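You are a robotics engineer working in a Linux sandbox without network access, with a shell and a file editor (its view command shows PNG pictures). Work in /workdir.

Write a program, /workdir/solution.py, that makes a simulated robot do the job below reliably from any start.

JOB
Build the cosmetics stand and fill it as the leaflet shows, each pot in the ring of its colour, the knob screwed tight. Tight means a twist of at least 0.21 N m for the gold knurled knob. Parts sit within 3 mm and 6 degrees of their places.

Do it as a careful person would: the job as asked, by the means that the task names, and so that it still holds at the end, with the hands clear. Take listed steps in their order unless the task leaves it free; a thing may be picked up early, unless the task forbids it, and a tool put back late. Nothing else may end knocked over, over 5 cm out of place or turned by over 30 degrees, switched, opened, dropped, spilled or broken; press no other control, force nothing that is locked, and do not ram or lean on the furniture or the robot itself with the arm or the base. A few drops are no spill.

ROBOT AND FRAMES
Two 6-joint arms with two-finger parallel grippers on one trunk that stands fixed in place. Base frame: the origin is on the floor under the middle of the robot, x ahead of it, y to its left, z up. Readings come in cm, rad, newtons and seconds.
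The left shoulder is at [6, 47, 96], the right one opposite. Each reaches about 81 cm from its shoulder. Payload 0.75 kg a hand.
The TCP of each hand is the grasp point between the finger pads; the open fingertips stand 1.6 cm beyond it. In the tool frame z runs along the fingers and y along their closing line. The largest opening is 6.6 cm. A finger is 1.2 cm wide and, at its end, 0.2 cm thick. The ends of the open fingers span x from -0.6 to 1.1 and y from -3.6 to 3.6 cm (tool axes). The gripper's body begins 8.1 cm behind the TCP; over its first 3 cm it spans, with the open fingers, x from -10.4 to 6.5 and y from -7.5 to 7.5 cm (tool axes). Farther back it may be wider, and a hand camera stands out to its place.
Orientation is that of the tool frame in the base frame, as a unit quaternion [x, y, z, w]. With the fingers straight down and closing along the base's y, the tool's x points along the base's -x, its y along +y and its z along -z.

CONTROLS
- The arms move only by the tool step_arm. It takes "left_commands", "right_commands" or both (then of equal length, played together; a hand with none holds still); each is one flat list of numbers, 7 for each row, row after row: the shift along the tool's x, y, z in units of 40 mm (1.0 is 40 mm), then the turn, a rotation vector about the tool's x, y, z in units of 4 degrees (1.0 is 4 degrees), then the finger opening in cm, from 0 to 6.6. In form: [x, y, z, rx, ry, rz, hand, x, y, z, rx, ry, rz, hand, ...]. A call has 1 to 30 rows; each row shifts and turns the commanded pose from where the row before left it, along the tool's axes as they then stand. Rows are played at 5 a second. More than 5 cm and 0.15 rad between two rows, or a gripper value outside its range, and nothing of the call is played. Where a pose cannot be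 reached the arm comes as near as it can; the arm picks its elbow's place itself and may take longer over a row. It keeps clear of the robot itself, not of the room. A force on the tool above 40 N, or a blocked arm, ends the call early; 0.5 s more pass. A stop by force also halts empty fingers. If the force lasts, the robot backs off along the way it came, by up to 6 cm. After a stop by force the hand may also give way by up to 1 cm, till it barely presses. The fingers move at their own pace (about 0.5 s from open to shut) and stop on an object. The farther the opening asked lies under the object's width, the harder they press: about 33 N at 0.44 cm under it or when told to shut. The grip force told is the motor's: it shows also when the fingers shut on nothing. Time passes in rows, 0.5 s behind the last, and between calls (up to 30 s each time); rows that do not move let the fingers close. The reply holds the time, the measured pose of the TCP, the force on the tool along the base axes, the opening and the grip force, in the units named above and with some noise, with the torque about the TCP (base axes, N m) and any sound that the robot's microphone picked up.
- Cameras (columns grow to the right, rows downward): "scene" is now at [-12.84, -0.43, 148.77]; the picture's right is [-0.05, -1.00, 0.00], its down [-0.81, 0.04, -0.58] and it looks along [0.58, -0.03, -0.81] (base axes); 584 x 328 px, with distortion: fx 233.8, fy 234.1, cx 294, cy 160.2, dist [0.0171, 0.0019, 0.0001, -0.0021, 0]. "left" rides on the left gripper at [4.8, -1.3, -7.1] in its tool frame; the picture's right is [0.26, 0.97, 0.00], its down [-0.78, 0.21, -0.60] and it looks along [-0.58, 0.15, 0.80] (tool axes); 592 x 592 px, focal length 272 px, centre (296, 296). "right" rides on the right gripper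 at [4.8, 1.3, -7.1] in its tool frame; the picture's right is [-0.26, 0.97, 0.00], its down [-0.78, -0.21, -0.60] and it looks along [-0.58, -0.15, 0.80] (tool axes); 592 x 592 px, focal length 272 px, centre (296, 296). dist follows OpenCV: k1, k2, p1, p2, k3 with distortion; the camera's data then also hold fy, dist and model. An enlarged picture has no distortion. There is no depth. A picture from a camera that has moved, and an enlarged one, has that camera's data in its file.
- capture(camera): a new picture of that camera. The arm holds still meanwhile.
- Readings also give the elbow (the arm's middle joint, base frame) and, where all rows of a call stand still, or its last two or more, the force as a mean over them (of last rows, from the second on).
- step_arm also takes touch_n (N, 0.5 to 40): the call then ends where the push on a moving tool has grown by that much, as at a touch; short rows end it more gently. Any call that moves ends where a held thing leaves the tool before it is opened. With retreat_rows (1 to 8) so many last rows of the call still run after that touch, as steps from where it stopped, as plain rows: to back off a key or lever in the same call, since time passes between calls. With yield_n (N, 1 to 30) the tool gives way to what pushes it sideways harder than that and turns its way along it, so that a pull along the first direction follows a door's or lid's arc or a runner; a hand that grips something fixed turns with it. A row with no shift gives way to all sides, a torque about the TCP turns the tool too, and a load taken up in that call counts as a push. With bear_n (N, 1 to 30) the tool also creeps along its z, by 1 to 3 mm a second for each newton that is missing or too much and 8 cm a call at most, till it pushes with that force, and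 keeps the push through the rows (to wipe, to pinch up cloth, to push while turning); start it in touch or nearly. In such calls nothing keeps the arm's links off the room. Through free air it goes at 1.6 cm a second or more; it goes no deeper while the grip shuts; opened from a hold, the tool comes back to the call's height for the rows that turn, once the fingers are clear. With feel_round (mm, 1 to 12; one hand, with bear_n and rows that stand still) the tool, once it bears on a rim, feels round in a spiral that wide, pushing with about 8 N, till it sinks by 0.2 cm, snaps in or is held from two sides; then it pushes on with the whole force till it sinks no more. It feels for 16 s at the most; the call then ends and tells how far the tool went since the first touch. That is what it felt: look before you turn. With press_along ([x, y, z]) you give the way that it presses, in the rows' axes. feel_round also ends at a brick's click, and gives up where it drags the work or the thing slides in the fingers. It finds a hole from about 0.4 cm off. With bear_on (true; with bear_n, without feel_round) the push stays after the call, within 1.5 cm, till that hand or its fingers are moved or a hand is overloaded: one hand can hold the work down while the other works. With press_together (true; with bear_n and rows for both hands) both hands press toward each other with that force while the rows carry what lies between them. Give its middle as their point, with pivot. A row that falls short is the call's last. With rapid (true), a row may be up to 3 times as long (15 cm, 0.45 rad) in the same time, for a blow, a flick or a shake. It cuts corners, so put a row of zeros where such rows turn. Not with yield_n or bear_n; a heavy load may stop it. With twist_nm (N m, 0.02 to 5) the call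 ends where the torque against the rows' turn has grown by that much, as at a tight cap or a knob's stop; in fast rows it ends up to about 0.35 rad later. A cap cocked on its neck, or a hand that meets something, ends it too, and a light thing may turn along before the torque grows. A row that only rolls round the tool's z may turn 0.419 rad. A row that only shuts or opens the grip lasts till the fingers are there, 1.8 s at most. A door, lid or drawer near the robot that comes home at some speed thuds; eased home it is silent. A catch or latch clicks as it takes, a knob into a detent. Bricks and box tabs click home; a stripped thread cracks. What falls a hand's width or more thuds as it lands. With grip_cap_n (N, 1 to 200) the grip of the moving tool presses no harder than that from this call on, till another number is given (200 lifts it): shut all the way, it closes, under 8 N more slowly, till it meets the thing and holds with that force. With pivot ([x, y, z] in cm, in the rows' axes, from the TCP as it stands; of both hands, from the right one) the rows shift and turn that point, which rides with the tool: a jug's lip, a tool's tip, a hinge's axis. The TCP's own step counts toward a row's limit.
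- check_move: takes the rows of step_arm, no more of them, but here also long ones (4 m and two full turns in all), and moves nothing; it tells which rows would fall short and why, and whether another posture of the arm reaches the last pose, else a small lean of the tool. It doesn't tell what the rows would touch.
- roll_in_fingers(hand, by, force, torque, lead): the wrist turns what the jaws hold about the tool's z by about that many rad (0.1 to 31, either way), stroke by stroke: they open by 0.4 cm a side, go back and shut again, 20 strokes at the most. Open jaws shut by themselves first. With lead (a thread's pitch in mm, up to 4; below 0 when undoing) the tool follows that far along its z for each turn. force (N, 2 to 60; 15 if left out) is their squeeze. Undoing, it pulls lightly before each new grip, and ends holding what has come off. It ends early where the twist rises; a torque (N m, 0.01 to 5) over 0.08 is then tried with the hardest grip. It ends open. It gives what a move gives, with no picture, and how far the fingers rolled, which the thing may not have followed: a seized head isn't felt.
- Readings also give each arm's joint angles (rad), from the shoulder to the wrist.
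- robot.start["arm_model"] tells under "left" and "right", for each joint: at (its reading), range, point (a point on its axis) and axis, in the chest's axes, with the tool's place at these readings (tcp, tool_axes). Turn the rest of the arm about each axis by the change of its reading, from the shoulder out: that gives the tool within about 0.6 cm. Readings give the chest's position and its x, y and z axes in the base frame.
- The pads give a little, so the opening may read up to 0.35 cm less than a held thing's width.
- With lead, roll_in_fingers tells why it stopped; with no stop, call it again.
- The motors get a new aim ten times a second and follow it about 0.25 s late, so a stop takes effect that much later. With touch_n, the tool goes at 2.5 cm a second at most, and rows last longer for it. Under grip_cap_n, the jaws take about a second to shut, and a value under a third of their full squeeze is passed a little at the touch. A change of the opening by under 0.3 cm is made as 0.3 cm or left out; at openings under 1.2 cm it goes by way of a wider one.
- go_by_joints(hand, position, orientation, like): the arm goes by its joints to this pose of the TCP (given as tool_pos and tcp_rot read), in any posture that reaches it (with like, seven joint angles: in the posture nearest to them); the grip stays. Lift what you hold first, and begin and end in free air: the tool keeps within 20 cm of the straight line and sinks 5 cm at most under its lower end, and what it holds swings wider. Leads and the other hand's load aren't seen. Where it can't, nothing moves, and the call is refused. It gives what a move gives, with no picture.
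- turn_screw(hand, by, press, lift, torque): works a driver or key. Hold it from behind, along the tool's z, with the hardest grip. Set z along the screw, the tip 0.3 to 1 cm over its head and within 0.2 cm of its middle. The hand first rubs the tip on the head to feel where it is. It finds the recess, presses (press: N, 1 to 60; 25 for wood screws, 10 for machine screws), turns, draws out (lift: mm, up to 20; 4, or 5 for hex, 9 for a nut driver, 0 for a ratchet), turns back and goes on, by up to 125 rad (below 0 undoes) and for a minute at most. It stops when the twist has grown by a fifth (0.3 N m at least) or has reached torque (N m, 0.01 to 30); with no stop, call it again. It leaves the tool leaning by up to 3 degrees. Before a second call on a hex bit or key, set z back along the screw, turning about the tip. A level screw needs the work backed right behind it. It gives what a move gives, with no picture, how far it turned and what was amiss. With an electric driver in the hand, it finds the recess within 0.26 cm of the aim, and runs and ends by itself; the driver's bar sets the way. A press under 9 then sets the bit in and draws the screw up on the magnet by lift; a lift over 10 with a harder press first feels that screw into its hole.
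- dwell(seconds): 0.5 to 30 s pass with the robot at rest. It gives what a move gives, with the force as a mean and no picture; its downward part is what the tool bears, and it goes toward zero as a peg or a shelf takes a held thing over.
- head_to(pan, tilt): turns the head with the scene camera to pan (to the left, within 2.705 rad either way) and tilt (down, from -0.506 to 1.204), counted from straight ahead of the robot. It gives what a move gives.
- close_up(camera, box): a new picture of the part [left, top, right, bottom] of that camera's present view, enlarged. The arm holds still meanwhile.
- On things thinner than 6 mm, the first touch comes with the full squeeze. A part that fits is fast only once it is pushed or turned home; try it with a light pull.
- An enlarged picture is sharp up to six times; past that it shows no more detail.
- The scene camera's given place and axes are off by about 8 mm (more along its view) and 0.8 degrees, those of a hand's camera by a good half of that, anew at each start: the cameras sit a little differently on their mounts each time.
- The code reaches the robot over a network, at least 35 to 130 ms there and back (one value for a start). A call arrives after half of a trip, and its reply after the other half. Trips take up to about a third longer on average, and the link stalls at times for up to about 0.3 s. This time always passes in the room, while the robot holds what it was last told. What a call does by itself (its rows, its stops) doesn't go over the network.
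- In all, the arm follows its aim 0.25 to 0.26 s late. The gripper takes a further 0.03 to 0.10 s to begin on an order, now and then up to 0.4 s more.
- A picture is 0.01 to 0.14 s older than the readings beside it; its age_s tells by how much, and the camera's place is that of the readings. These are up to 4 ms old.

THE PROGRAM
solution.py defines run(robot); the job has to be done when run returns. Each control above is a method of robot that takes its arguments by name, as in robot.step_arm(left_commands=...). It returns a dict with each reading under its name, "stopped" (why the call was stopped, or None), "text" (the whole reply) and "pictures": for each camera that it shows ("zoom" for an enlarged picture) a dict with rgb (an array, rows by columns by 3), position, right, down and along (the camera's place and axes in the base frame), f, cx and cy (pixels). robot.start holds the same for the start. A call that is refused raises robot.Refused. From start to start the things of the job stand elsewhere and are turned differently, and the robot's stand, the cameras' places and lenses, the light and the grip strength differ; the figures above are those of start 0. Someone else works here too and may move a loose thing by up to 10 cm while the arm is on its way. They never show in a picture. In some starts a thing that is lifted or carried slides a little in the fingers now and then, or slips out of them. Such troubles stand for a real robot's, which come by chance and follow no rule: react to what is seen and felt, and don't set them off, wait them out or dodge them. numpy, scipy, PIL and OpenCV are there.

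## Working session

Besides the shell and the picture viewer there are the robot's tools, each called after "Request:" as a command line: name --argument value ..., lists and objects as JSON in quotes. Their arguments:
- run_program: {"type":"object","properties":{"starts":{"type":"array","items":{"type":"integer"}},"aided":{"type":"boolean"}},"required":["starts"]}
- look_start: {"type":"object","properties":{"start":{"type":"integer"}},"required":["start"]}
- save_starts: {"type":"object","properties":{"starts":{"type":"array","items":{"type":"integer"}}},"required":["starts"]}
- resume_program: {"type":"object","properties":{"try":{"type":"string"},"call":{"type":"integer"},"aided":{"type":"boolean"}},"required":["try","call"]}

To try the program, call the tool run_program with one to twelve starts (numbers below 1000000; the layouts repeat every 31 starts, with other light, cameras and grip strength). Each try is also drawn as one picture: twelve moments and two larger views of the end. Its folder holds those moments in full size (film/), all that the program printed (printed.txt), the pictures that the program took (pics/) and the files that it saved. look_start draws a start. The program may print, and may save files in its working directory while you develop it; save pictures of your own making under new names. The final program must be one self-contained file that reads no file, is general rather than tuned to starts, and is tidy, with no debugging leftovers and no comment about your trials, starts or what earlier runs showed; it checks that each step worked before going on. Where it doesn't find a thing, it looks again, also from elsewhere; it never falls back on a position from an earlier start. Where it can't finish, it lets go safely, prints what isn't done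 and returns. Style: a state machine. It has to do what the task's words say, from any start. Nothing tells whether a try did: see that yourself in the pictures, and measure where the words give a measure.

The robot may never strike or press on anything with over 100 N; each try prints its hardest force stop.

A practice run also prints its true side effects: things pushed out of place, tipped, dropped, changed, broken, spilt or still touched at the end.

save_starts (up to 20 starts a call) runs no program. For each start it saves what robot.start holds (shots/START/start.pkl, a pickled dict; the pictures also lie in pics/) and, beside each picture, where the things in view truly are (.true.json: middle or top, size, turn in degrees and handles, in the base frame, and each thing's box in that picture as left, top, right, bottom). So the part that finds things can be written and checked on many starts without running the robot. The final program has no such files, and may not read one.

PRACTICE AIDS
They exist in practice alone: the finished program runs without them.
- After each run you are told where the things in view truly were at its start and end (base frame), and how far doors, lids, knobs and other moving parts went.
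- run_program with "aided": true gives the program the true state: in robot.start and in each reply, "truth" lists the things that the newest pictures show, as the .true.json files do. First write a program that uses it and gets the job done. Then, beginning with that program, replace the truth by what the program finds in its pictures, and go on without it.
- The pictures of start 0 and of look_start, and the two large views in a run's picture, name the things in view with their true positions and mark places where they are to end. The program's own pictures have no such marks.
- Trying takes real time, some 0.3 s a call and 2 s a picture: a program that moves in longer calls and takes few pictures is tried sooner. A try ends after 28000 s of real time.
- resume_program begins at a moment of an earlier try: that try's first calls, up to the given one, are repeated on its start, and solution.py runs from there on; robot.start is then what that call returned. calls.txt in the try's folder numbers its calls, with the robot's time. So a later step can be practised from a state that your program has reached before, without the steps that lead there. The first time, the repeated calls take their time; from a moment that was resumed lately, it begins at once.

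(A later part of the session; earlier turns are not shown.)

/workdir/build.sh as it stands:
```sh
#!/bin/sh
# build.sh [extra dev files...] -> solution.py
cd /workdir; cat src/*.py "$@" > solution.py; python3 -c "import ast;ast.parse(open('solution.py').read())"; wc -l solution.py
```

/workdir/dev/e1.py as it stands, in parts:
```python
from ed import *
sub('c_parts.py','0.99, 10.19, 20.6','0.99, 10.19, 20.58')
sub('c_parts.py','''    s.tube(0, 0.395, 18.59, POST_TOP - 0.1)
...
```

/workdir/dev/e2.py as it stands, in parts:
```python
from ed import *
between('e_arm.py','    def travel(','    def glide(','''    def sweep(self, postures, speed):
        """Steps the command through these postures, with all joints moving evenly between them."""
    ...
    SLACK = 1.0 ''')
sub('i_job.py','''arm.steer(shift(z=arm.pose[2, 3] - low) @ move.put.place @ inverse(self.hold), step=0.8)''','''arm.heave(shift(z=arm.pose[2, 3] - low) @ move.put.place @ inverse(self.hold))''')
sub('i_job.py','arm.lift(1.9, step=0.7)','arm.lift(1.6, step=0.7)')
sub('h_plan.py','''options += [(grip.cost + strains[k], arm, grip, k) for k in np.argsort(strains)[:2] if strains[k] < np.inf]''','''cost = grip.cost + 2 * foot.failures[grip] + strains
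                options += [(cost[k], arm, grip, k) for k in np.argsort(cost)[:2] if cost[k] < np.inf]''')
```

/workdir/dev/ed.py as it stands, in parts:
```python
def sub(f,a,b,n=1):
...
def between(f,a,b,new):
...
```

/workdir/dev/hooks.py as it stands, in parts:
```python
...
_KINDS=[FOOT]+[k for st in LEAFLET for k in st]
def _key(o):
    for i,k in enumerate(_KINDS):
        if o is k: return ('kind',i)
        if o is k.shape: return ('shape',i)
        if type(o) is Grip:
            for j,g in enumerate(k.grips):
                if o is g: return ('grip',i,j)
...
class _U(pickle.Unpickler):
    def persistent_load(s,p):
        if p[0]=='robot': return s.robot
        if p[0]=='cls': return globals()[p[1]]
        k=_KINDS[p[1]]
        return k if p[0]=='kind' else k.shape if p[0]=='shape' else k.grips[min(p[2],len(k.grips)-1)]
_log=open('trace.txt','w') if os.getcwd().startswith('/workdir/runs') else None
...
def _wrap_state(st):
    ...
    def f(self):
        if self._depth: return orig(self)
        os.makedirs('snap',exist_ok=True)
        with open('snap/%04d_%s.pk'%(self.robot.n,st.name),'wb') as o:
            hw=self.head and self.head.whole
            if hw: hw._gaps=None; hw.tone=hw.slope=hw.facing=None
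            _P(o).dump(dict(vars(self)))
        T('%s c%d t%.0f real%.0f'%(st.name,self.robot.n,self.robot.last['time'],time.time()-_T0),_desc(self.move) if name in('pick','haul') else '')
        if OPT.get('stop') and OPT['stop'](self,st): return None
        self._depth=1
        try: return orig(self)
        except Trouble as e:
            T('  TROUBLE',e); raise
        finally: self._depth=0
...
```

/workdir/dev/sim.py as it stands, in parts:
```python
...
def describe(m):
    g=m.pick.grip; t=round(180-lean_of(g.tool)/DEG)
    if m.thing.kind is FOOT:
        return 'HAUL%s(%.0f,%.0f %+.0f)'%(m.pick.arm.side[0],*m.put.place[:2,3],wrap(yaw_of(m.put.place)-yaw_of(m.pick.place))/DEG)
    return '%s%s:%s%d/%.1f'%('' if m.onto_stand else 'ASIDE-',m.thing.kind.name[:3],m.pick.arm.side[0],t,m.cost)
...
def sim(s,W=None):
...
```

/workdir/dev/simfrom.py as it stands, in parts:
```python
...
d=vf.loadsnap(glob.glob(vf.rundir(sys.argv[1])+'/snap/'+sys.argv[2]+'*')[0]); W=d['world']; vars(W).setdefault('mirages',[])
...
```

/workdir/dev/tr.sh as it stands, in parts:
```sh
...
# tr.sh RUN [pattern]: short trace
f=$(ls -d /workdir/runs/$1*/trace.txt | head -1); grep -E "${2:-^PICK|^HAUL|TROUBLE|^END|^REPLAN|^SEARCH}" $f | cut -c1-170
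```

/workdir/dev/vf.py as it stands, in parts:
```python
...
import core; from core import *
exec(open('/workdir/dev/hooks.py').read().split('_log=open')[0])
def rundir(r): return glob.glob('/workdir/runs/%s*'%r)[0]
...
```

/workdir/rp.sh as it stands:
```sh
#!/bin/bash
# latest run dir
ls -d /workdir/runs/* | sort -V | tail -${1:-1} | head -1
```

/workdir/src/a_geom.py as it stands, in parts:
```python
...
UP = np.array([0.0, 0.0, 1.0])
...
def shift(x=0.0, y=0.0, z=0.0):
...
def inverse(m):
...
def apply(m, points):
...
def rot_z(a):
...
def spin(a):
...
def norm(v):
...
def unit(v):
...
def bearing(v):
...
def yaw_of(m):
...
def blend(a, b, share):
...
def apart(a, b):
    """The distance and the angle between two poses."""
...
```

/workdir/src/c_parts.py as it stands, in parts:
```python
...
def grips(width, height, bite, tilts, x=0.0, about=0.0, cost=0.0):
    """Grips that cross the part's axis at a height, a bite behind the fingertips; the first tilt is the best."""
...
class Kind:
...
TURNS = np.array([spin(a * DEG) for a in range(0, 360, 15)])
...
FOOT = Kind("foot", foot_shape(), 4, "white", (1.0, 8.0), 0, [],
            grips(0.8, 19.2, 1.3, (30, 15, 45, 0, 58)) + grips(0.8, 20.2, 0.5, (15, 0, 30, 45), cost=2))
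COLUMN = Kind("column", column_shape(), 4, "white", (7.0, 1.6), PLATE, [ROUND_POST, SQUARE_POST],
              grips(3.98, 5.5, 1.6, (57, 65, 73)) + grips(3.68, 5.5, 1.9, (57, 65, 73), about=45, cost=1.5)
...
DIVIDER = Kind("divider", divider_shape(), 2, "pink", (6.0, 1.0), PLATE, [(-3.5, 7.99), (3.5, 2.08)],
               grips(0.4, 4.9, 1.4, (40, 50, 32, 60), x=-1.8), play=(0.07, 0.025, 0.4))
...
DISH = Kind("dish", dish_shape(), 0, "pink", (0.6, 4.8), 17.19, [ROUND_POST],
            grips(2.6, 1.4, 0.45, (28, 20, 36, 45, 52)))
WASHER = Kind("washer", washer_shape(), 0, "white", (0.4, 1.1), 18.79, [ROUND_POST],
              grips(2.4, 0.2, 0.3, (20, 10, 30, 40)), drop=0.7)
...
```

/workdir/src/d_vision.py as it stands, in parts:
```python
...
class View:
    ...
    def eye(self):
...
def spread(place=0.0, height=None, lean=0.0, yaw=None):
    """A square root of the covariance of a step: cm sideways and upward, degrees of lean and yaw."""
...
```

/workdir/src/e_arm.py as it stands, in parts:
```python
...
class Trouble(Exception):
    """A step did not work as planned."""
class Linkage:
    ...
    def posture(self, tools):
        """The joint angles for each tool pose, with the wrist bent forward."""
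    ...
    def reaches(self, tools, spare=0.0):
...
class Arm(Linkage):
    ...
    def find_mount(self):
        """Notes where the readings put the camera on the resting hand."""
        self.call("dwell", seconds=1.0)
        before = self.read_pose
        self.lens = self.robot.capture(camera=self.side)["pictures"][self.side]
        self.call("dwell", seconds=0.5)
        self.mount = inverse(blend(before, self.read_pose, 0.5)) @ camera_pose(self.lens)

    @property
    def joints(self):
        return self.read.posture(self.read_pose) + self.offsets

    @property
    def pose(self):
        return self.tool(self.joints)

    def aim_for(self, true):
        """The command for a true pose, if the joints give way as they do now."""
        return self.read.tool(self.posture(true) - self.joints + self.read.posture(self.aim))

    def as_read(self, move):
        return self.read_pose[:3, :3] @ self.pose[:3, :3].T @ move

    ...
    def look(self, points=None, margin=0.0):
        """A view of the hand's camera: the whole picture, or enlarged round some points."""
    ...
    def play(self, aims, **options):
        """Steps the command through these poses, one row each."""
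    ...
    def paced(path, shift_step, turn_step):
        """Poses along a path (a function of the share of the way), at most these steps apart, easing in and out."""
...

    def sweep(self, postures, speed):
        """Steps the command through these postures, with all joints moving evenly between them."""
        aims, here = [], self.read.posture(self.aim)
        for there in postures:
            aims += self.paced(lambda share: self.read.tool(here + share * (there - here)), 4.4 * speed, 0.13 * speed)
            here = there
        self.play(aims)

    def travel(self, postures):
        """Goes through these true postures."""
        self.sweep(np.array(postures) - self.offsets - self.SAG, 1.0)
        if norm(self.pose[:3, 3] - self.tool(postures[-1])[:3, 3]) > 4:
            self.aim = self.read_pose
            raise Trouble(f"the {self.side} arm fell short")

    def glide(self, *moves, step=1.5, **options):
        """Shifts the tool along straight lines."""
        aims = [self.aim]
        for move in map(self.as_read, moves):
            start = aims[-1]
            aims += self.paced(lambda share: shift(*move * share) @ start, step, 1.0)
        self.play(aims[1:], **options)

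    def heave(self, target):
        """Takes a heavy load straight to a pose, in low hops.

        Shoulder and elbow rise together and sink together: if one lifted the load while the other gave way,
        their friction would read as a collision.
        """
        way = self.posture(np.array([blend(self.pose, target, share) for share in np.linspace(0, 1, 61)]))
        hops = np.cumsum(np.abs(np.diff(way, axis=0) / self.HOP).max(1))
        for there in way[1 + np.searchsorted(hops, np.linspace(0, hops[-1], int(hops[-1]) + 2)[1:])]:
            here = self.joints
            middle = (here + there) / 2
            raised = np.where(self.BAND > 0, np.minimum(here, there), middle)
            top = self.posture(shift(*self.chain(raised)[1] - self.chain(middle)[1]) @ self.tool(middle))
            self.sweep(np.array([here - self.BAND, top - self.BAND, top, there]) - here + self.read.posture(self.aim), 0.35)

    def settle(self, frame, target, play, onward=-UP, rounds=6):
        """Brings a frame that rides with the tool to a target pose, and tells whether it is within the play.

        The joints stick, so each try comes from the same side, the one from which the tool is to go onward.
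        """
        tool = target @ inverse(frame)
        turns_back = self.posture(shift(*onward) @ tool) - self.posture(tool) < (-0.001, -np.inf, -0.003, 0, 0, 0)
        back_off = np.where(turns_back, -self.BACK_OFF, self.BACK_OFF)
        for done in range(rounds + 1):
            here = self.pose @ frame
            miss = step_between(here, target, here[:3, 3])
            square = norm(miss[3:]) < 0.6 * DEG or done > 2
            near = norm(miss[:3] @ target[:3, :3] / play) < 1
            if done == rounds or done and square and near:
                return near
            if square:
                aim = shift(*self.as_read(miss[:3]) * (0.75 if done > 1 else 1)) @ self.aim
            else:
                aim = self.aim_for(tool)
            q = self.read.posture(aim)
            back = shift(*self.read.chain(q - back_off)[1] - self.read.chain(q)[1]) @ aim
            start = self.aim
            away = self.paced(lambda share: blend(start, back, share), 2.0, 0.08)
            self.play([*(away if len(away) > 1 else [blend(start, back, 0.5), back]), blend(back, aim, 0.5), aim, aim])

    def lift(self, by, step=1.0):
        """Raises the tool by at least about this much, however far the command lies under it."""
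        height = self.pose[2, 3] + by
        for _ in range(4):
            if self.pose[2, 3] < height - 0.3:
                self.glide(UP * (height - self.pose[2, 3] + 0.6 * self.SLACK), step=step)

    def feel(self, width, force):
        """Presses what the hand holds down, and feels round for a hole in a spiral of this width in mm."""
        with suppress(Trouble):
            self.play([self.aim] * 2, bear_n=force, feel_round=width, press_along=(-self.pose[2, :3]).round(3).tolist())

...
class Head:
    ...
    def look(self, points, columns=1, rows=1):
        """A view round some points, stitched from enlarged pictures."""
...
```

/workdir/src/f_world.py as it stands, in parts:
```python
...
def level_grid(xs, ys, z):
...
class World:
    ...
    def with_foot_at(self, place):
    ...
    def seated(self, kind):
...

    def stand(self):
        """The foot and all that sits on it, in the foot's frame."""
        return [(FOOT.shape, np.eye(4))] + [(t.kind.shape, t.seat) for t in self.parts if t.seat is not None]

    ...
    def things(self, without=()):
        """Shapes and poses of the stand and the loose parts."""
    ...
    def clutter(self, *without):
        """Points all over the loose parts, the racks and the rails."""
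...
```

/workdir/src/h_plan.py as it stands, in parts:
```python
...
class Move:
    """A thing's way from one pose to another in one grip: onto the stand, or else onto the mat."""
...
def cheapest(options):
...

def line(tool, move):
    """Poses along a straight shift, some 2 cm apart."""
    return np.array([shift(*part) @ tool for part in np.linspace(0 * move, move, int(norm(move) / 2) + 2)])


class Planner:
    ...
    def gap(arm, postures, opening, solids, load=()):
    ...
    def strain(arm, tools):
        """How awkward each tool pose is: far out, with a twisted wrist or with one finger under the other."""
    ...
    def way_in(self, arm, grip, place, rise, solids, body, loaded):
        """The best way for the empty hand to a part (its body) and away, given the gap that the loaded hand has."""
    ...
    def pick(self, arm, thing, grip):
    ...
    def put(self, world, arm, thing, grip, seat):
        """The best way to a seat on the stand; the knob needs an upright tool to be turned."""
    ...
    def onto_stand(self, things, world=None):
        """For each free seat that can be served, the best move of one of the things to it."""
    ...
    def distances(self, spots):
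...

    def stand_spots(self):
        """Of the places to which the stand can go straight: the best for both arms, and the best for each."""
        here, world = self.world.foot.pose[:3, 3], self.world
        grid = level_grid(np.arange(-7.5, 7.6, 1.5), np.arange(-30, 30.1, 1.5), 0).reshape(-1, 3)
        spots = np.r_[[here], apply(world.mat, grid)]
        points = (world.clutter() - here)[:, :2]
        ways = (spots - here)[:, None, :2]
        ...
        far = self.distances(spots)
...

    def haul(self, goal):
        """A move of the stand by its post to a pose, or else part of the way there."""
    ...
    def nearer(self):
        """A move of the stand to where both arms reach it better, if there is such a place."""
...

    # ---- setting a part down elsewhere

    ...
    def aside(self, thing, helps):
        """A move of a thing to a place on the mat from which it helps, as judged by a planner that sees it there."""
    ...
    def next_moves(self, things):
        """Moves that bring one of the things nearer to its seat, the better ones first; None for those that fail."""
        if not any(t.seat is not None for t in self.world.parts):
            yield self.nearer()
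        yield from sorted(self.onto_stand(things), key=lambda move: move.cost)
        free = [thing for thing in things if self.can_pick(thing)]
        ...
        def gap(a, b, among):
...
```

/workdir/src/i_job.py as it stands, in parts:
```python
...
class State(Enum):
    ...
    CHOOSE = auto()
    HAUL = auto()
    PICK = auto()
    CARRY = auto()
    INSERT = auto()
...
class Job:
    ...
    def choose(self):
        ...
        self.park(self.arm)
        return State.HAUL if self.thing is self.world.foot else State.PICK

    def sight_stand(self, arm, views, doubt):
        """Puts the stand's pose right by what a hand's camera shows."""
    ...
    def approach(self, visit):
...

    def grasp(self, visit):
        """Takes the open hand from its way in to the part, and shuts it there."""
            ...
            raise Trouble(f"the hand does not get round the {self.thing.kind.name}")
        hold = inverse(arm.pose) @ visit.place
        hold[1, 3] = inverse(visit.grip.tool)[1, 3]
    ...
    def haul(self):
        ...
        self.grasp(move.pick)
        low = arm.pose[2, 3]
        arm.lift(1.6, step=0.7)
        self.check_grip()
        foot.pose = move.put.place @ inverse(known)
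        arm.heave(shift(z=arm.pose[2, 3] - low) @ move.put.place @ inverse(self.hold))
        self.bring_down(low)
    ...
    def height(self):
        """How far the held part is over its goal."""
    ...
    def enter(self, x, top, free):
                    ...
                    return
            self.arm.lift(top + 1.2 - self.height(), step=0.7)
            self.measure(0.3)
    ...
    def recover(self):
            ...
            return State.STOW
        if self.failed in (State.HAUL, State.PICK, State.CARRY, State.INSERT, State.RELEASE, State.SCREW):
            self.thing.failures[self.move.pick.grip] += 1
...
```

View /workdir/v/a.png

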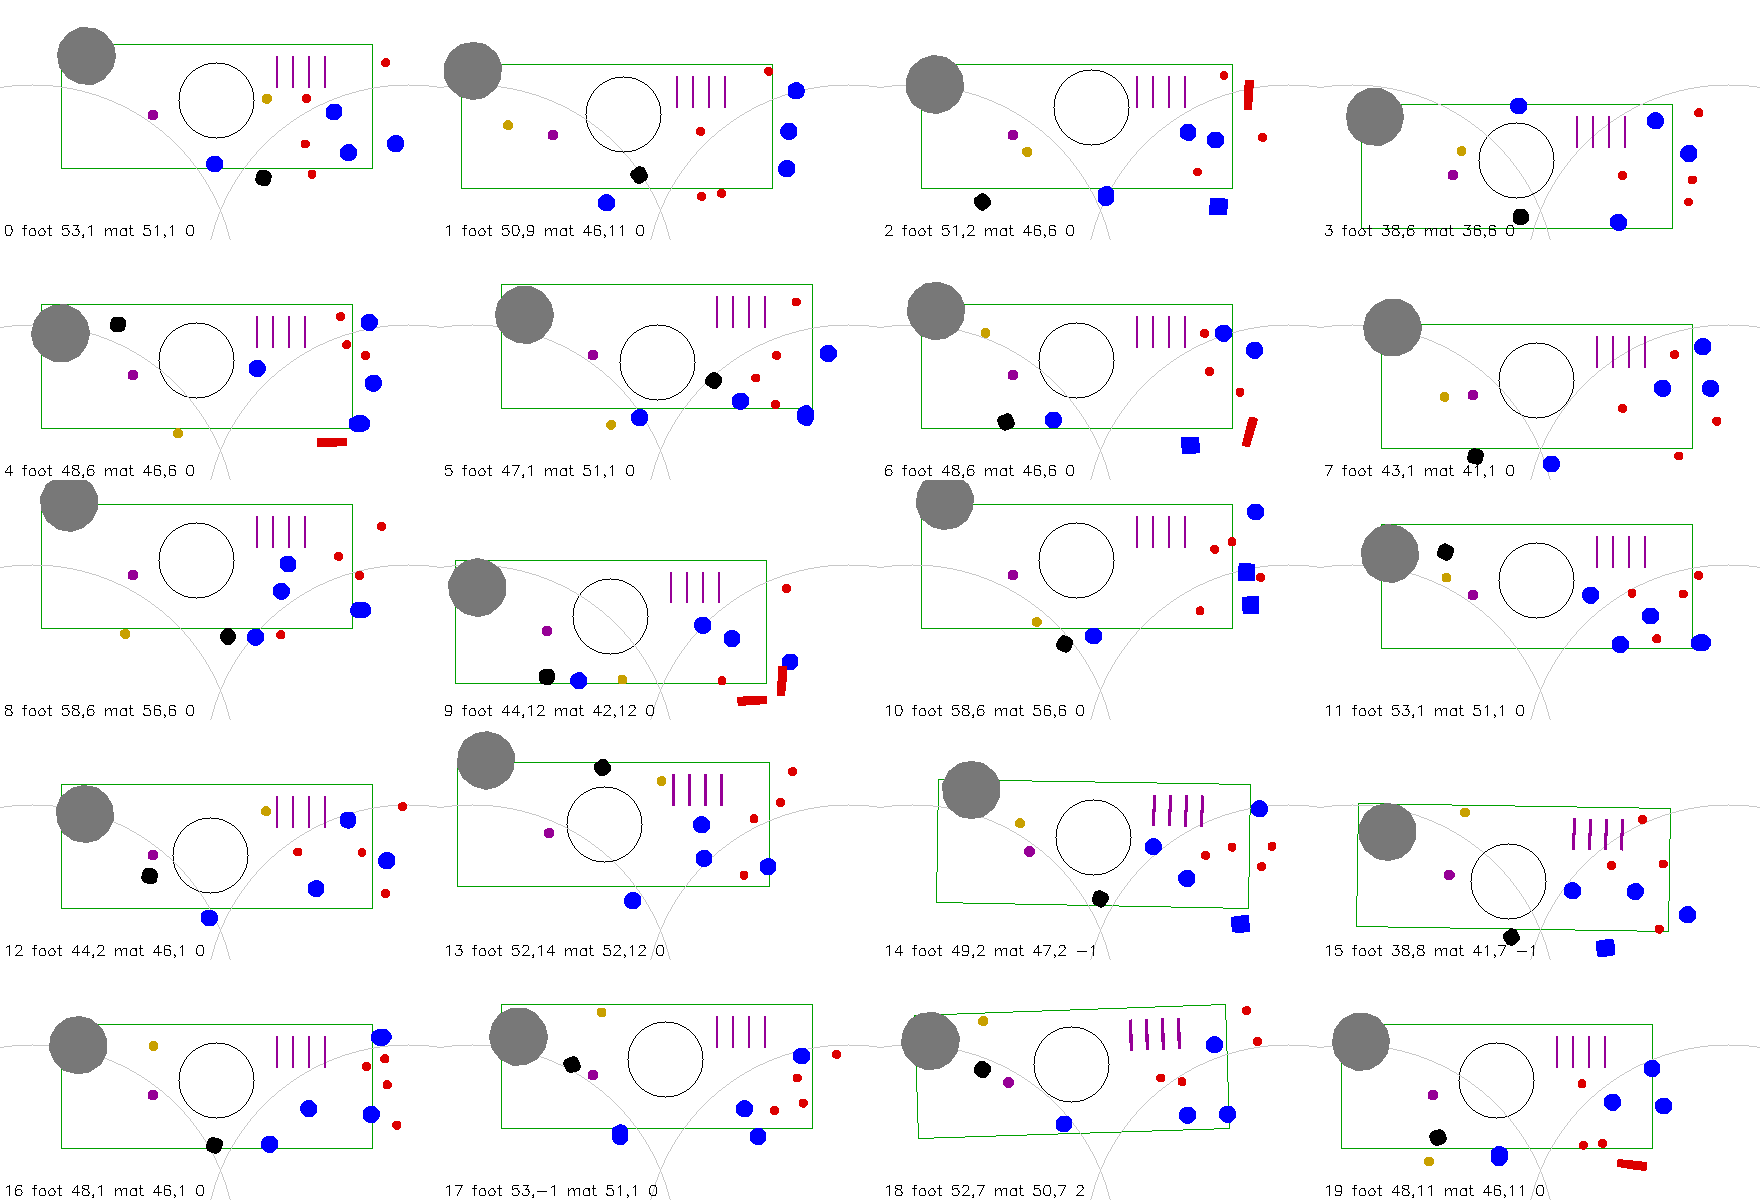

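```bash
cd /workdir/dev; cat > e3.py <<'E'
from ed import *
between('e_arm.py','    def sweep(','    def glide(','''    def travel(self, postures):
        """Goes through these postures, with all joints moving evenly between them."""
        aims, here = [], self.read.posture(self.aim)
        for q in postures:
            there = q - self.offsets - self.SAG
            aims += self.paced(lambda share: self.read.tool(here + share * (there - here)), 4.4, 0.13)
            here = there
        self.play(aims)
        if norm(self.pose[:3, 3] - self.tool(postures[-1])[:3, 3]) > 4:
            self.aim = self.read_pose
            raise Trouble(f"the {self.side} arm fell short")

''')
between('e_arm.py','    def heave(','    def settle(','''    def draw(self, move, step=1.0):
        """Shifts the tool by at least about this much, however far its command lies the other way."""
        way, goal = unit(move), self.pose[:3, 3] + move
        for _ in range(5):
            short = (goal - self.pose[:3, 3]) @ way
            if short > 0.3:
                self.glide(way * (short + 0.6 * self.SLACK), step=step)

    def steer(self, target, step):
        """Moves and turns the tool in a straight line to a pose."""
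        start = self.pose
        self.play(self.paced(lambda share: self.aim_for(blend(start, target, share)), step, 0.04 * step))

''')
between('e_arm.py','    def lift(','    def feel(','')
between('e_arm.py','    BAND = ','    SLACK = ','')
sub('i_job.py','arm.heave(shift(z=arm.pose[2, 3] - low) @ move.put.place @ inverse(self.hold))','arm.steer(shift(z=arm.pose[2, 3] - low) @ move.put.place @ inverse(self.hold), step=0.8)')
sub('i_job.py','arm.lift(1.6, step=0.7)','arm.draw(UP * move.pick.rise, step=0.7)')
sub('i_job.py','self.arm.lift(top + 1.2 - self.height(), step=0.7)','self.arm.draw(UP * (top + 1.2 - self.height()), step=0.7)')
sub('i_job.py','    HAUL = auto()\n','    HAUL = auto()\n    PUSH = auto()\n')
sub('i_job.py','''        return State.HAUL if self.thing is self.world.foot else State.PICK
''','''        if self.thing is not self.world.foot:
            return State.PICK
        return State.PUSH if self.move.pick.grip in PUSHES else State.HAUL
''')
between('i_job.py','    def grasp(','        hold = inverse(arm.pose) @ visit.place','''    def reach(self, visit):
        """Takes the hand from its way in to the thing."""
        arm, tool, way = visit.arm, visit.tool, -unit(visit.back)
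        arm.settle(np.eye(4), shift(*way * -3.5) @ tool, (0.2, 0.12, 0.3), way, rounds=4)
        for short, step in ((0.9, 1.0), (0.3, 0.35), (0.0, 0.35)):
            left = (tool - arm.pose)[:3, 3]
            if left @ way > short + 0.1:
                arm.glide(left - way * short, step=step)
        if apart(arm.pose, tool)[0] > 0.45:
            raise Trouble(f"the hand does not get to the {self.thing.kind.name}")

    def grasp(self, visit):
        arm = visit.arm
        self.reach(visit)
''')
between('i_job.py','    def haul(','        low = arm.pose[2, 3]','''    def approach_stand(self):
        """Takes the hand near the stand, and returns the move's starting place in the foot's frame."""
        visit, foot = self.move.pick, self.world.foot
        known = inverse(foot.pose) @ visit.place
        self.approach(visit)
        self.sight_stand(self.arm, [self.arm.look()], spread(0.5, 0.1, 0.3, 2))
        visit.place = foot.pose @ known
        return known

    def push(self):
        """Slides the stand over the mat, with the shut fingers against its rim."""
        move, arm, foot = self.move, self.arm, self.world.foot
        self.approach_stand()
        arm.grip(0.0)
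        self.reach(move.pick)
        start, way = foot.pose, (move.put.place - move.pick.place)[:3, 3] * (1, 1, 0)
        try:
            for tool in line(move.pick.tool, way + unit(way), 1.5)[1:]:
                arm.glide((tool - arm.pose)[:3, 3], step=0.5)
                if apart(arm.pose, tool)[0] > 3.5:
                    raise Trouble("the stand does not slide")
        finally:
            foot.pose = shift(*(arm.pose - move.pick.tool)[:3, 3] * (1, 1, 0)) @ start
            arm.draw(-unit(way) * 1.5)
            self.way_out = None
            arm.draw(move.put.back)
        with suppress(Trouble):
            self.sight_stand(arm, [arm.look()], spread(1.5, 0.1, 0.3, 10))
        return State.SURVEY

    def haul(self):
        """Lifts the stand a little by its post, and sets it down elsewhere."""
        move, arm, foot = self.move, self.arm, self.world.foot
        known = self.approach_stand()
        self.grasp(move.pick)
''')
sub('i_job.py','if self.failed in (State.HAUL, State.PICK,','if self.failed in (State.HAUL, State.PUSH, State.PICK,')
sub('c_parts.py','COLUMN = Kind(','''PUSHES = [grip for about in (0, 25, -25, 50, -50)
          for grip in grips(0.0, 0.95, 0.0, (40, 50, 30, 60), x=-10.6, about=about, cost=abs(about) / 50)]
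COLUMN = Kind(''')
sub('f_world.py','''    def stand(self):
        """The foot and all''','''    @property
    def is_light(self):
        """Whether the stand is still light enough for a shoulder to lift."""
        return len(self.parts) - len(self.loose) <= 3

    def stand(self):
        """The foot and all''')
sub('h_plan.py','''def line(tool, move):
    """Poses along a straight shift, some 2 cm apart."""
    return np.array([shift(*part) @ tool for part in np.linspace(0 * move, move, int(norm(move) / 2) + 2)])''','''def line(tool, move, spacing=2.0):
    """Poses along a straight shift."""
    return np.array([shift(*part) @ tool for part in np.linspace(0 * move, move, int(norm(move) / spacing) + 2)])''')
between('h_plan.py','    def stand_spots(','    # ---- setting a part down','''    def stand_spots(self, *without):
        """Of the places to which the stand can go straight: the best for both arms, and the best for each."""
        here, world = self.world.foot.pose[:3, 3], self.world
        grid = level_grid(np.arange(-9, 7.6, 1.5), np.arange(-30, 30.1, 1.5), 0).reshape(-1, 3)
        spots = np.r_[[here], apply(world.mat, grid)]
        points = (world.clutter(*without) - here)[:, :2]
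        ways = (spots - here)[:, None, :2]
        along = ((points * ways).sum(2) / ((ways ** 2).sum(2) + 1e-9)).clip(0, 1)
        gaps = np.linalg.norm(points - along[..., None] * ways, axis=2)
        spots = spots[(gaps > np.minimum(FOOT.radius + 1.5, np.linalg.norm(points, axis=1) - 0.05)).all(1)]
        far = self.distances(spots)
        way = 0.05 * np.linalg.norm(spots - here, axis=1)
        return [spots[np.argmin(cost + way)] for cost in (far.max(0).clip(56), *np.abs(far - 48.5))]

    def stand_move(self, options, rise):
        """The first free one of some moves of the stand, each an arm, a grip and the places along the way."""
        foot = self.world.foot
        for arm, grip, places in options:
            solids = self.solids(arm, self.world, foot)
            loaded = self.gap(arm, arm.posture(places @ grip.tool), grip.width, solids)
            ends = [self.way_in(arm, grip, place, rise, solids, self.world.with_foot_at(
                place @ inverse(places[0]) @ foot.pose).things(self.world.loose), loaded) for place in places[[0, -1]]]
            if all(ends):
                return Move(foot, *ends, False)
        return None

    def haul(self, path):
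        """A move of the stand by its post; under a heavy stand the shoulder may give way, but not rise."""
        light, options = self.world.is_light, []
        rise = 3.4 if light else 1.9
        for grip, arm in product(FOOT.grips, self.arms):
            tools = shift(z=rise) @ path[:, None] @ TURNS @ grip.tool
            q = arm.posture(tools)
            possible = (np.abs(np.diff(q, axis=0)).max((0, 2)) < 1) & arm.reaches(tools, 0.5 if light else 2.5).all(0)
            possible &= light | ((np.maximum.accumulate(q[..., 1]) - q[..., 1]).max(0) < 0.015)
            cost = grip.cost + 2 * self.world.foot.failures[grip] + self.strain(arm, tools).max(0)
            options += [(cost[k], arm, grip, path @ TURNS[k]) for k in np.argsort(cost + 99 * ~possible)[:2] if possible[k]]
        return self.stand_move((option[1:] for option in sorted(options, key=lambda option: option[0])), rise)

    def push(self, path):
        """A move of the stand by a push on its rim."""
        facing = spin(bearing((path[-1] - path[0])[:2, 3]) - yaw_of(path[0]))
        options = [(grip.cost + 2 * self.world.foot.failures[grip] + self.strain(arm, path @ facing @ grip.tool).max(),
                    arm, grip, path @ facing) for grip, arm in product(PUSHES, self.arms)]
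        return self.stand_move((option[1:] for option in sorted(options, key=lambda option: option[0])
                                if option[0] < np.inf), 0)

    def toward(self, goal):
        """A move of the stand to a pose, or else part of the way there; a heavy stand is first turned, then pushed."""
        here, means = self.world.foot.pose, self.haul
        if not self.world.is_light:
            if apart(here, goal)[1] > 0.1:
                goal = pose(goal[:3, :3], here[:3, 3])
            else:
                means = self.push
        paths = (np.array([blend(here, goal, share * part) for part in np.linspace(0, 1, 9)])
                 for share in (1, 0.8, 0.65, 0.5, 0.4, 0.3))
        return next(filter(None, map(means, paths)), None)

    def gain(self, *without):
        """How much nearer to the farther arm the stand could come, if some things were not in its way."""
        now, then = self.distances(np.array([self.world.foot.pose[:3, 3], self.stand_spots(*without)[0]])).max(0)
        return now - then

    def forward(self, things):
        """Moves that bring the stand to where both arms reach it best, or clear its way there."""
        world = self.world
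        if self.gain() > 2.5:
            yield self.toward(pose(world.foot.pose[:3, :3], self.stand_spots()[0]))
        if self.gain(*world.loose) > 2.5:
            spot = self.stand_spots(*world.loose)[0]
            blocking = [t for t in world.loose if t.pose is not None and t.kind not in (DIVIDER, WASHER)
                        and norm((t.pose[:3, 3] - spot)[:2]) < FOOT.radius + 1.5 + t.kind.radius]
            yield cheapest(self.onto_stand([thing for thing in things if thing in blocking]))
            for thing in blocking if world.seated(COLUMN) else []:
                yield self.aside(thing, lambda then: norm(thing.pose[:3, 3] - spot) > FOOT.radius + 4 + thing.kind.radius)

    def other_stand(self, worth, turns):
        """A move of the stand toward the pose at which the world is worth the most, if it is worth anything."""
        here, options = self.world.foot.pose, []
        spots = np.unique([here[:3, 3], *self.stand_spots()], axis=0)
        for spot, turn in product(spots, turns):
            goal = pose(rot_z(turn) @ here[:3, :3], spot)
            distance, angle = apart(here, goal)
            value = worth(self.world.with_foot_at(goal)) if distance > 2 or angle > 0.1 and distance < 0.1 else 0
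            if value > 0:
                options.append((0.3 * angle + 0.01 * distance + 0.3 * (distance > 2) - value, goal))
        return next(filter(None, (self.toward(goal) for _, goal in sorted(options, key=lambda option: option[0]))), None)

''')
sub('h_plan.py','''        if not any(t.seat is not None for t in self.world.parts):
            yield self.nearer()
''','''        if self.world.is_light:
            yield from self.forward(things)
''')
sub('/workdir/dev/sim.py',"return 'HAUL%s(%.0f,%.0f %+.0f)'%(m.pick.arm.side[0],","return '%s%s%d(%.0f,%.0f %+.0f)'%('PUSH' if g in PUSHES else 'HAUL',m.pick.arm.side[0],t,")
sub('/workdir/dev/hooks.py',"if name in('pick','haul')","if name in('pick','haul','push')")
sub('/workdir/dev/hooks.py',"""        if o is k.shape: return ('shape',i)
""","""        if o is k.shape: return ('shape',i)
        if type(o) is Grip and o in PUSHES: return ('push',PUSHES.index(o))
""")
sub('/workdir/dev/hooks.py',"        k=_KINDS[p[1]]\n","        if p[0]=='push': return PUSHES[p[1]]\n        k=_KINDS[p[1]]\n")
sub('/workdir/dev/tr.sh','^PICK|^HAUL','^PICK|^HAUL|^PUSH')
E
python3 e3.py; cat simfrom.py; python3 simfrom.py 024 0852_CHOOSE; (timeout 500 python3 sim.py 0 8 & timeout 500 python3 sim.py 2 4; wait)
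```

```text
import vf
from sim import *
d=vf.loadsnap(glob.glob(vf.rundir(sys.argv[1])+'/snap/'+sys.argv[2]+'*')[0]); W=d['world']; vars(W).setdefault('mirages',[])
import core
for k in ('World','Planner','Arm','Trouble'): assert getattr(vf,k) is getattr(core,k)
sim(0,W)
0 2s(route 0) 3 PUSHl40(44,-18 +0) ASIDE-kno:r30/2.4 kno:r0/0.3
2 22s(route 1) 26 HAULl30(43,1 +0) col:l57/2.4 yel:l30/1.5 HAULl30(37,-0 +0) blu:r30/1.8 pur:r30/1.8 ASIDE-gre:r42/3.7 HAULl30(37,-0 -60)[5s] gre:r30/2.2 div:r40/1.8 div:r32/2.1 HAULr30(37,-0 +75) div:r40/2.1 HAULr30(37,-0 +60) div:r40/2.1 tra:l35/4.5 lip:r35/0.8 lip:r35/1.1 lip:r35/1.5 lip:r75/8.7 spa:l35/1.2 dis:l28/4.1 was:l20/3.5 PUSHl40(37,-11 +0) ASIDE-kno:r42/3.1 kno:r0/0.3
0 28s(route 2) 29 col:r65/3.8 yel:r30/0.1 HAULl45(44,-1 +0) pur:r30/1.6 blu:r30/2.1 HAULr30(44,-1 -48) gre:r42/4.4 HAULr30(44,-1 -30) div:r32/2.0 div:r32/3.8 ASIDE-lip:r25/0.4 HAULr30(44,-1 +45) HAULr30(44,-1 +48) div:r40/1.9 HAULr30(44,-1 +48) HAULr30(44,-1 +30) div:r40/1.9 tra:l35/4.4 lip:r35/0.7 lip:r35/1.0 lip:r35/1.1 HAULr30(44,-1 -60)[5s] lip:r35/1.5 spa:r35/0.4 dis:l28/4.5 was:l20/4.2 PUSHl40(45,-19 +0) ASIDE-kno:r30/2.5 kno:r0/0.3
4 23s(route 1) 25 HAULl30(40,3 +0) col:l57/2.5 yel:r30/1.9 HAULr30(37,-0 +0) pur:r30/1.7 blu:r30/1.8 HAULl30(37,-0 -60)[5s] gre:r30/2.2 div:r40/1.9 div:r32/2.1 HAULr30(37,-0 +75) div:r40/2.1 HAULr30(37,-0 +60) div:r40/2.1 tra:l35/4.6 lip:r35/0.7 lip:r25/1.1 lip:r35/1.1 lip:r55/8.3 spa:r35/0.8 dis:l20/4.1 was:l20/3.5 PUSHl40(39,-11 +0) ASIDE-kno:r42/3.1 kno:r0/0.4
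8 20s(route 2) 28 HAULl45(52,-0 +0) col:l57/2.8 yel:r30/3.1 HAULr45(47,-0 +0) blu:r30/0.3 gre:r30/1.8 HAULr45(47,-0 -58) pur:r42/4.6 div:r32/1.6 HAULl45(47,-0 -48) div:r40/1.7 HAULr45(47,-0 -60) div:r40/1.9 HAULr45(47,-0 -58) HAULr30(47,-0 -30) div:r50/2.8 tra:l35/4.8 lip:r35/0.2 lip:r35/0.7 lip:r35/1.3 lip:l45/2.4 spa:l45/1.6 dis:l28/4.8 was:l30/4.9 PUSHl40(48,-16 +0) PUSHl40(49,-20 +0) ASIDE-kno:l30/2.2 kno:r0/1.4
```

```bash
cd /workdir/dev; cat > opt.py <<'E'
def _p(job):
    for t in job.world.parts:
        if t.seat is not None and t.kind in (WASHER,DISH): t.seat=shift(z=t.kind.level)
OPT=dict(resume='/workdir/runs/024_start0/snap/0845_SURVEY.pk',patch=_p,stop=lambda j,s: s is State.SCREW or s is State.RECOVER)
E
cd ..; ./build.sh dev/hooks.py
```

```text
2478 solution.py
```

Request:
resume_program --try "024_start0" --call 845

```text
start 0: the program ran to its end; ended at 1295 s after 80 calls; force stops 0; side effects: tiers knob is still touched; picture: runs/031_start0/film.png
truly, at the start (base frame, cm): cream stand foot middle [53.0, 0.8, 85.3], turned -90.0 degrees; grooved cream column middle [33.5, -10.9, 77.5], turned -56.0 degrees; small green pot middle [42.1, -43.9, 76.1], turned -174.0 degrees; pink divider middle [60.0, -14.2, 78.0], turned 0.0 degrees; red lipstick middle [34.4, -23.0, 77.6], turned -51.0 degrees; small blue pot middle [39.8, -32.1, 77.1], turned -166.0 degrees; pink divider middle [60.0, -18.2, 78.0], turned 0.0 degrees; red lipstick middle [53.4, -21.6, 78.6], turned 158.0 degrees; small yellow pot middle [37.0, 1.3, 77.1], turned 24.0 degrees; pink divider middle [60.0, -22.2, 78.0], turned 0.0 degrees; red lipstick middle [62.3, -41.4, 77.6], turned 100.0 degrees; small purple pot middle [50.0, -28.5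, 77.1], turned -101.0 degrees; pink divider middle [60.0, -26.2, 78.0], turned 0.0 degrees; red lipstick middle [42.0, -21.3, 78.6], turned -35.0 degrees; cream lipstick tray middle [64.0, 33.4, 76.3], turned 35.0 degrees; gold spacer middle [53.3, -11.7, 78.3], turned -80.0 degrees
truly, at the end (base frame, cm): cream stand foot middle [45.7, -18.7, 85.3], turned 32.0 degrees; small green pot middle [47.0, -13.1, 78.1], turned -64.0 degrees; pink divider middle [42.9, -14.0, 79.0], turned -57.0 degrees; red lipstick middle [46.8, -13.8, 87.1], turned 52.0 degrees; small blue pot middle [40.1, -17.3, 78.1], turned -105.0 degrees; pink divider middle [41.1, -21.4, 79.0], turned 32.0 degrees; small yellow pot middle [44.3, -24.2, 78.1], turned 160.0 degrees; red lipstick middle [40.9, -17.6, 87.1], turned 177.0 degrees; red lipstick middle [44.6, -23.6, 87.1], turned 132.0 degrees; cream lipstick tray middle [45.7, -18.7, 84.3], turned 32.0 degrees; pink top dish middle [45.7, -18.7, 93.0], turned -152.0 degrees; white knob washer middle [45.7, -18.7, 94.0], turned -57.0 degrees; gold knurled knob middle [46.3, -18.9, 100.0], turned -104.0 degrees; green parts board middle [51.5, 0.8, 75.2], turned -90.0 degrees; small yellow t-shirt middle [54.1, 0.7, 70.3], its own corners (two of the hem, then the upper outer ends) [[31.0, 17.4, 70.3], [31.0, -15.9, 70.3], [65.6, -24.5, 70.4], [65.6, 26.0, 70.4]], the middle of its top edge [74.4, 0.7, 70.3], 100% lying open; cosmetics stand leaflet middle [83.2, -6.5, 87.3], turned -97.0 degrees
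not done: 1 x knob
```

```bash
cd /workdir; cat $(./rp.sh)/trace.txt | cut -c1-150
```

```text
resumed /workdir/runs/024_start0/snap/0845_SURVEY.pk time 1179.9
SURVEY c845 t1180 real0 
CHOOSE c852 t1183 real5 
PUSH c852 t1183 real6 HAUL l40 to (46,-19) +0
   fit001 foot m0.82 n626 moved [0.21, -0.1, 0.02] [-0.0, -0.1, -0.4] doubt mm [0.23, 0.35, 0.2]
   grip 0.0 -> 0.0 26.1 tool moved [-0.03, 0.09, -0.06]
   settle True rounds 2 miss [0.0, 0.06, 0.06] [-0.2, -0.0, 0.0]
   glide c858 [0.07, -1.63, -1.95] got [0.02, -1.63, -1.97] F [-7.0, 6.0, 5.0] w 0.0 
   glide c859 [0.08, -0.38, -0.44] got [0.03, -0.36, -0.41] F [-7.0, 5.0, 4.0] w 0.0 
   glide c860 [0.07, -0.22, -0.26] got [0.01, -0.24, -0.29] F [-7.0, 6.0, 5.0] w 0.0 
   glide c861 [0.15, -1.42, 0.03] got [0.51, -0.88, -0.17] F [-8.0, 7.0, 4.0] w 0.0 
   glide c862 [-0.26, -1.98, 0.2] got [-0.08, -1.8, 0.14] F [-9.0, 11.0, 5.0] w 0.0 
   glide c863 [-0.08, -1.62, 0.06] got [-0.09, -1.44, 0.02] F [-9.0, 11.0, 6.0] w 0.0 
   glide c864 [0.11, -1.62, 0.04] got [0.12, -1.68, -0.03] F [-9.0, 11.0, 5.0] w 0.0 
   glide c865 [0.09, -1.38, 0.07] got [0.2, -1.42, 0.17] F [-10.0, 11.0, 6.0] w 0.0 
   glide c866 [-0.01, -1.4, -0.1] got [-0.1, -1.42, -0.11] F [-8.0, 12.0, 5.0] w 0.0 
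   glide c867 [0.19, -1.42, 0.01] got [0.35, -1.25, -0.08] F [-10.0, 14.0, 4.0] w 0.0 
   glide c868 [-0.05, -1.61, 0.09] got [-0.15, -1.77, 0.01] F [-11.0, 14.0, 4.0] w 0.0 
   glide c869 [0.19, -1.28, 0.07] got [0.35, -1.19, 0.0] F [-11.0, 15.0, 4.0] w 0.0 
   glide c870 [-0.05, -1.52, 0.07] got [-0.28, -1.71, 0.08] F [-12.0, 16.0, 4.0] w 0.0 
   glide c871 [0.33, -1.25, -0.01] got [0.56, -1.06, -0.04] F [-12.0, 17.0, 5.0] w 0.0 
   glide c872 [-0.13, -1.63, 0.03] got [-0.12, -1.66, -0.03] F [-13.0, 18.0, 4.0] w 0.0 
   glide c873 [0.09, -1.41, 0.06] got [0.21, -1.4, 0.05] F [-14.0, 20.0, 5.0] w 0.0 
   glide c874 [-0.15, 2.09, 0.0] got [-1.48, 0.89, -0.44] F [14.0, -16.0, -3.0] w 0.0 
   glide c875 [-0.08, 1.11, 0.0] got [-0.34, 0.81, -0.0] F [13.0, -15.0, -4.0] w 0.0 
   glide c876 [-0.38, 4.85, 5.84] got [-0.05, 5.15, 5.32] F [11.0, -12.0, -7.0] w 0.0 
   fit002 foot m0.80 n165 moved [0.06, 0.9, -0.02] [-0.0, -0.0, -2.6] doubt mm [0.47, 1.2, 0.7]
SURVEY c877 t1226 real130 
CHOOSE c884 t1231 real135 
PICK c884 t1231 real136 ASIDE knob r30 cost 2.5 from [38.1, 10.2, 75.0] lean 0
   fit003 knob m0.72 n322 moved [-0.11, -0.21, 0.29] [-0.1, 0.0, -0.0] doubt mm [0.13, 0.17, 0.23]
   settle True rounds 4 miss [0.01, 0.02, 0.06] [-0.2, 0.6, 0.0]
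   glide c891 [0.65, 1.11, -2.2] got [0.7, 1.35, -1.56] F [-7.0, -15.0, 4.0] w 4.5 
   glide c892 [0.09, 0.02, -1.16] got [-0.03, -0.02, -1.2] F [-6.0, -12.0, 4.0] w 4.5 
   glide c893 [0.2, 0.17, -0.22] got [0.15, 0.27, -0.27] F [-7.0, -14.0, 4.0] w 4.5 
   grip 0.0 -> 2.82 32.9 tool moved [0.07, 0.06, 0.04]
   glide c895 [0.0, 0.0, 5.0] got [-0.27, -0.5, 2.68] F [3.0, 5.0, -8.0] w 2.82 
CARRY c895 t1252 real153 
SET_DOWN c896 t1259 real161 
   fit004 knob m0.69 n412 moved [-0.03, 0.06, -0.17] [0.6, 0.3, 0.0] doubt mm [0.08, 0.11, 0.07]
   settle True rounds 2 miss [0.03, 0.08, -0.13] [0.3, 0.0, -0.2]
   glide c901 [0.0, 0.0, -0.97] got [-0.06, -0.04, -0.71] F [-12.0, -1.0, 8.0] w 2.82 
   glide c902 [0.0, 0.0, -0.26] got [0.01, -0.0, -0.01] F [-13.0, -2.0, 11.0] w 2.82 
RELEASE c902 t1266 real171 
   grip 4.5 -> 4.53 0.1 tool moved [-0.15, 0.0, -0.47]
   glide c904 [2.47, -2.47, 6.76] got [1.97, -1.89, 5.21] F [2.0, 1.0, -6.0] w 4.53 
   fit005 knob m0.75 n399 moved [-0.17, -0.11, 0.27] [-0.1, -0.0, 0.0] doubt mm [0.13, 0.15, 0.17]
SURVEY c906 t1269 real175 
CHOOSE c913 t1275 real182 
PICK c913 t1275 real182 knob r0 cost 0.1 from [52.0, -36.0, 75.3] lean 0
   fit006 knob m0.69 n319 moved [-0.28, 0.2, 0.19] [-0.2, 0.6, -0.0] doubt mm [0.08, 0.06, 0.32]
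   settle True rounds 2 miss [0.0, -0.01, 0.13] [-0.2, -0.3, -0.1]
   glide c918 [-0.0, 0.01, -2.47] got [0.05, 0.0, -2.33] F [0.0, 0.0, 4.0] w 4.53 
   glide c919 [-0.05, 0.01, -0.74] got [-0.05, -0.03, -0.7] F [3.0, -0.0, 5.0] w 4.53 
   glide c920 [-0.01, 0.03, -0.34] got [-0.01, 0.01, -0.34] F [1.0, 0.0, 3.0] w 4.53 
   grip 0.0 -> 2.82 32.6 tool moved [0.0, -0.01, -0.03]
   glide c922 [0.0, 0.0, 5.0] got [-0.76, -0.09, 3.35] F [2.0, -0.0, -8.0] w 2.82 rel goal [-0.11, -17.52, -15.38] [-0.4, 2.8, 0.0]
CARRY c922 t1291 real198 
INSERT c923 t1294 real201 
   fit007 knob m0.67 n447 moved [0.01, 0.01, -0.16] [0.5, -0.9, -0.0] doubt mm [0.08, 0.05, 0.1]
   fit008 foot m0.71 n1385 moved [-0.08, 0.09, 0.04] [-0.2, 0.2, -0.8] doubt mm [0.14, 0.19, 0.16]
SCREW c925 t1294 real204 
END c925 t1294 real204
```

```bash
cd /workdir/dev; python3 vf.py 031 3 4 5 6 7 z; python3 - <<'E'
import cv2
a=cv2.imread('/workdir/v/a.png'); print(a.shape)
E
```

```text
(1040, 1560, 3)
```

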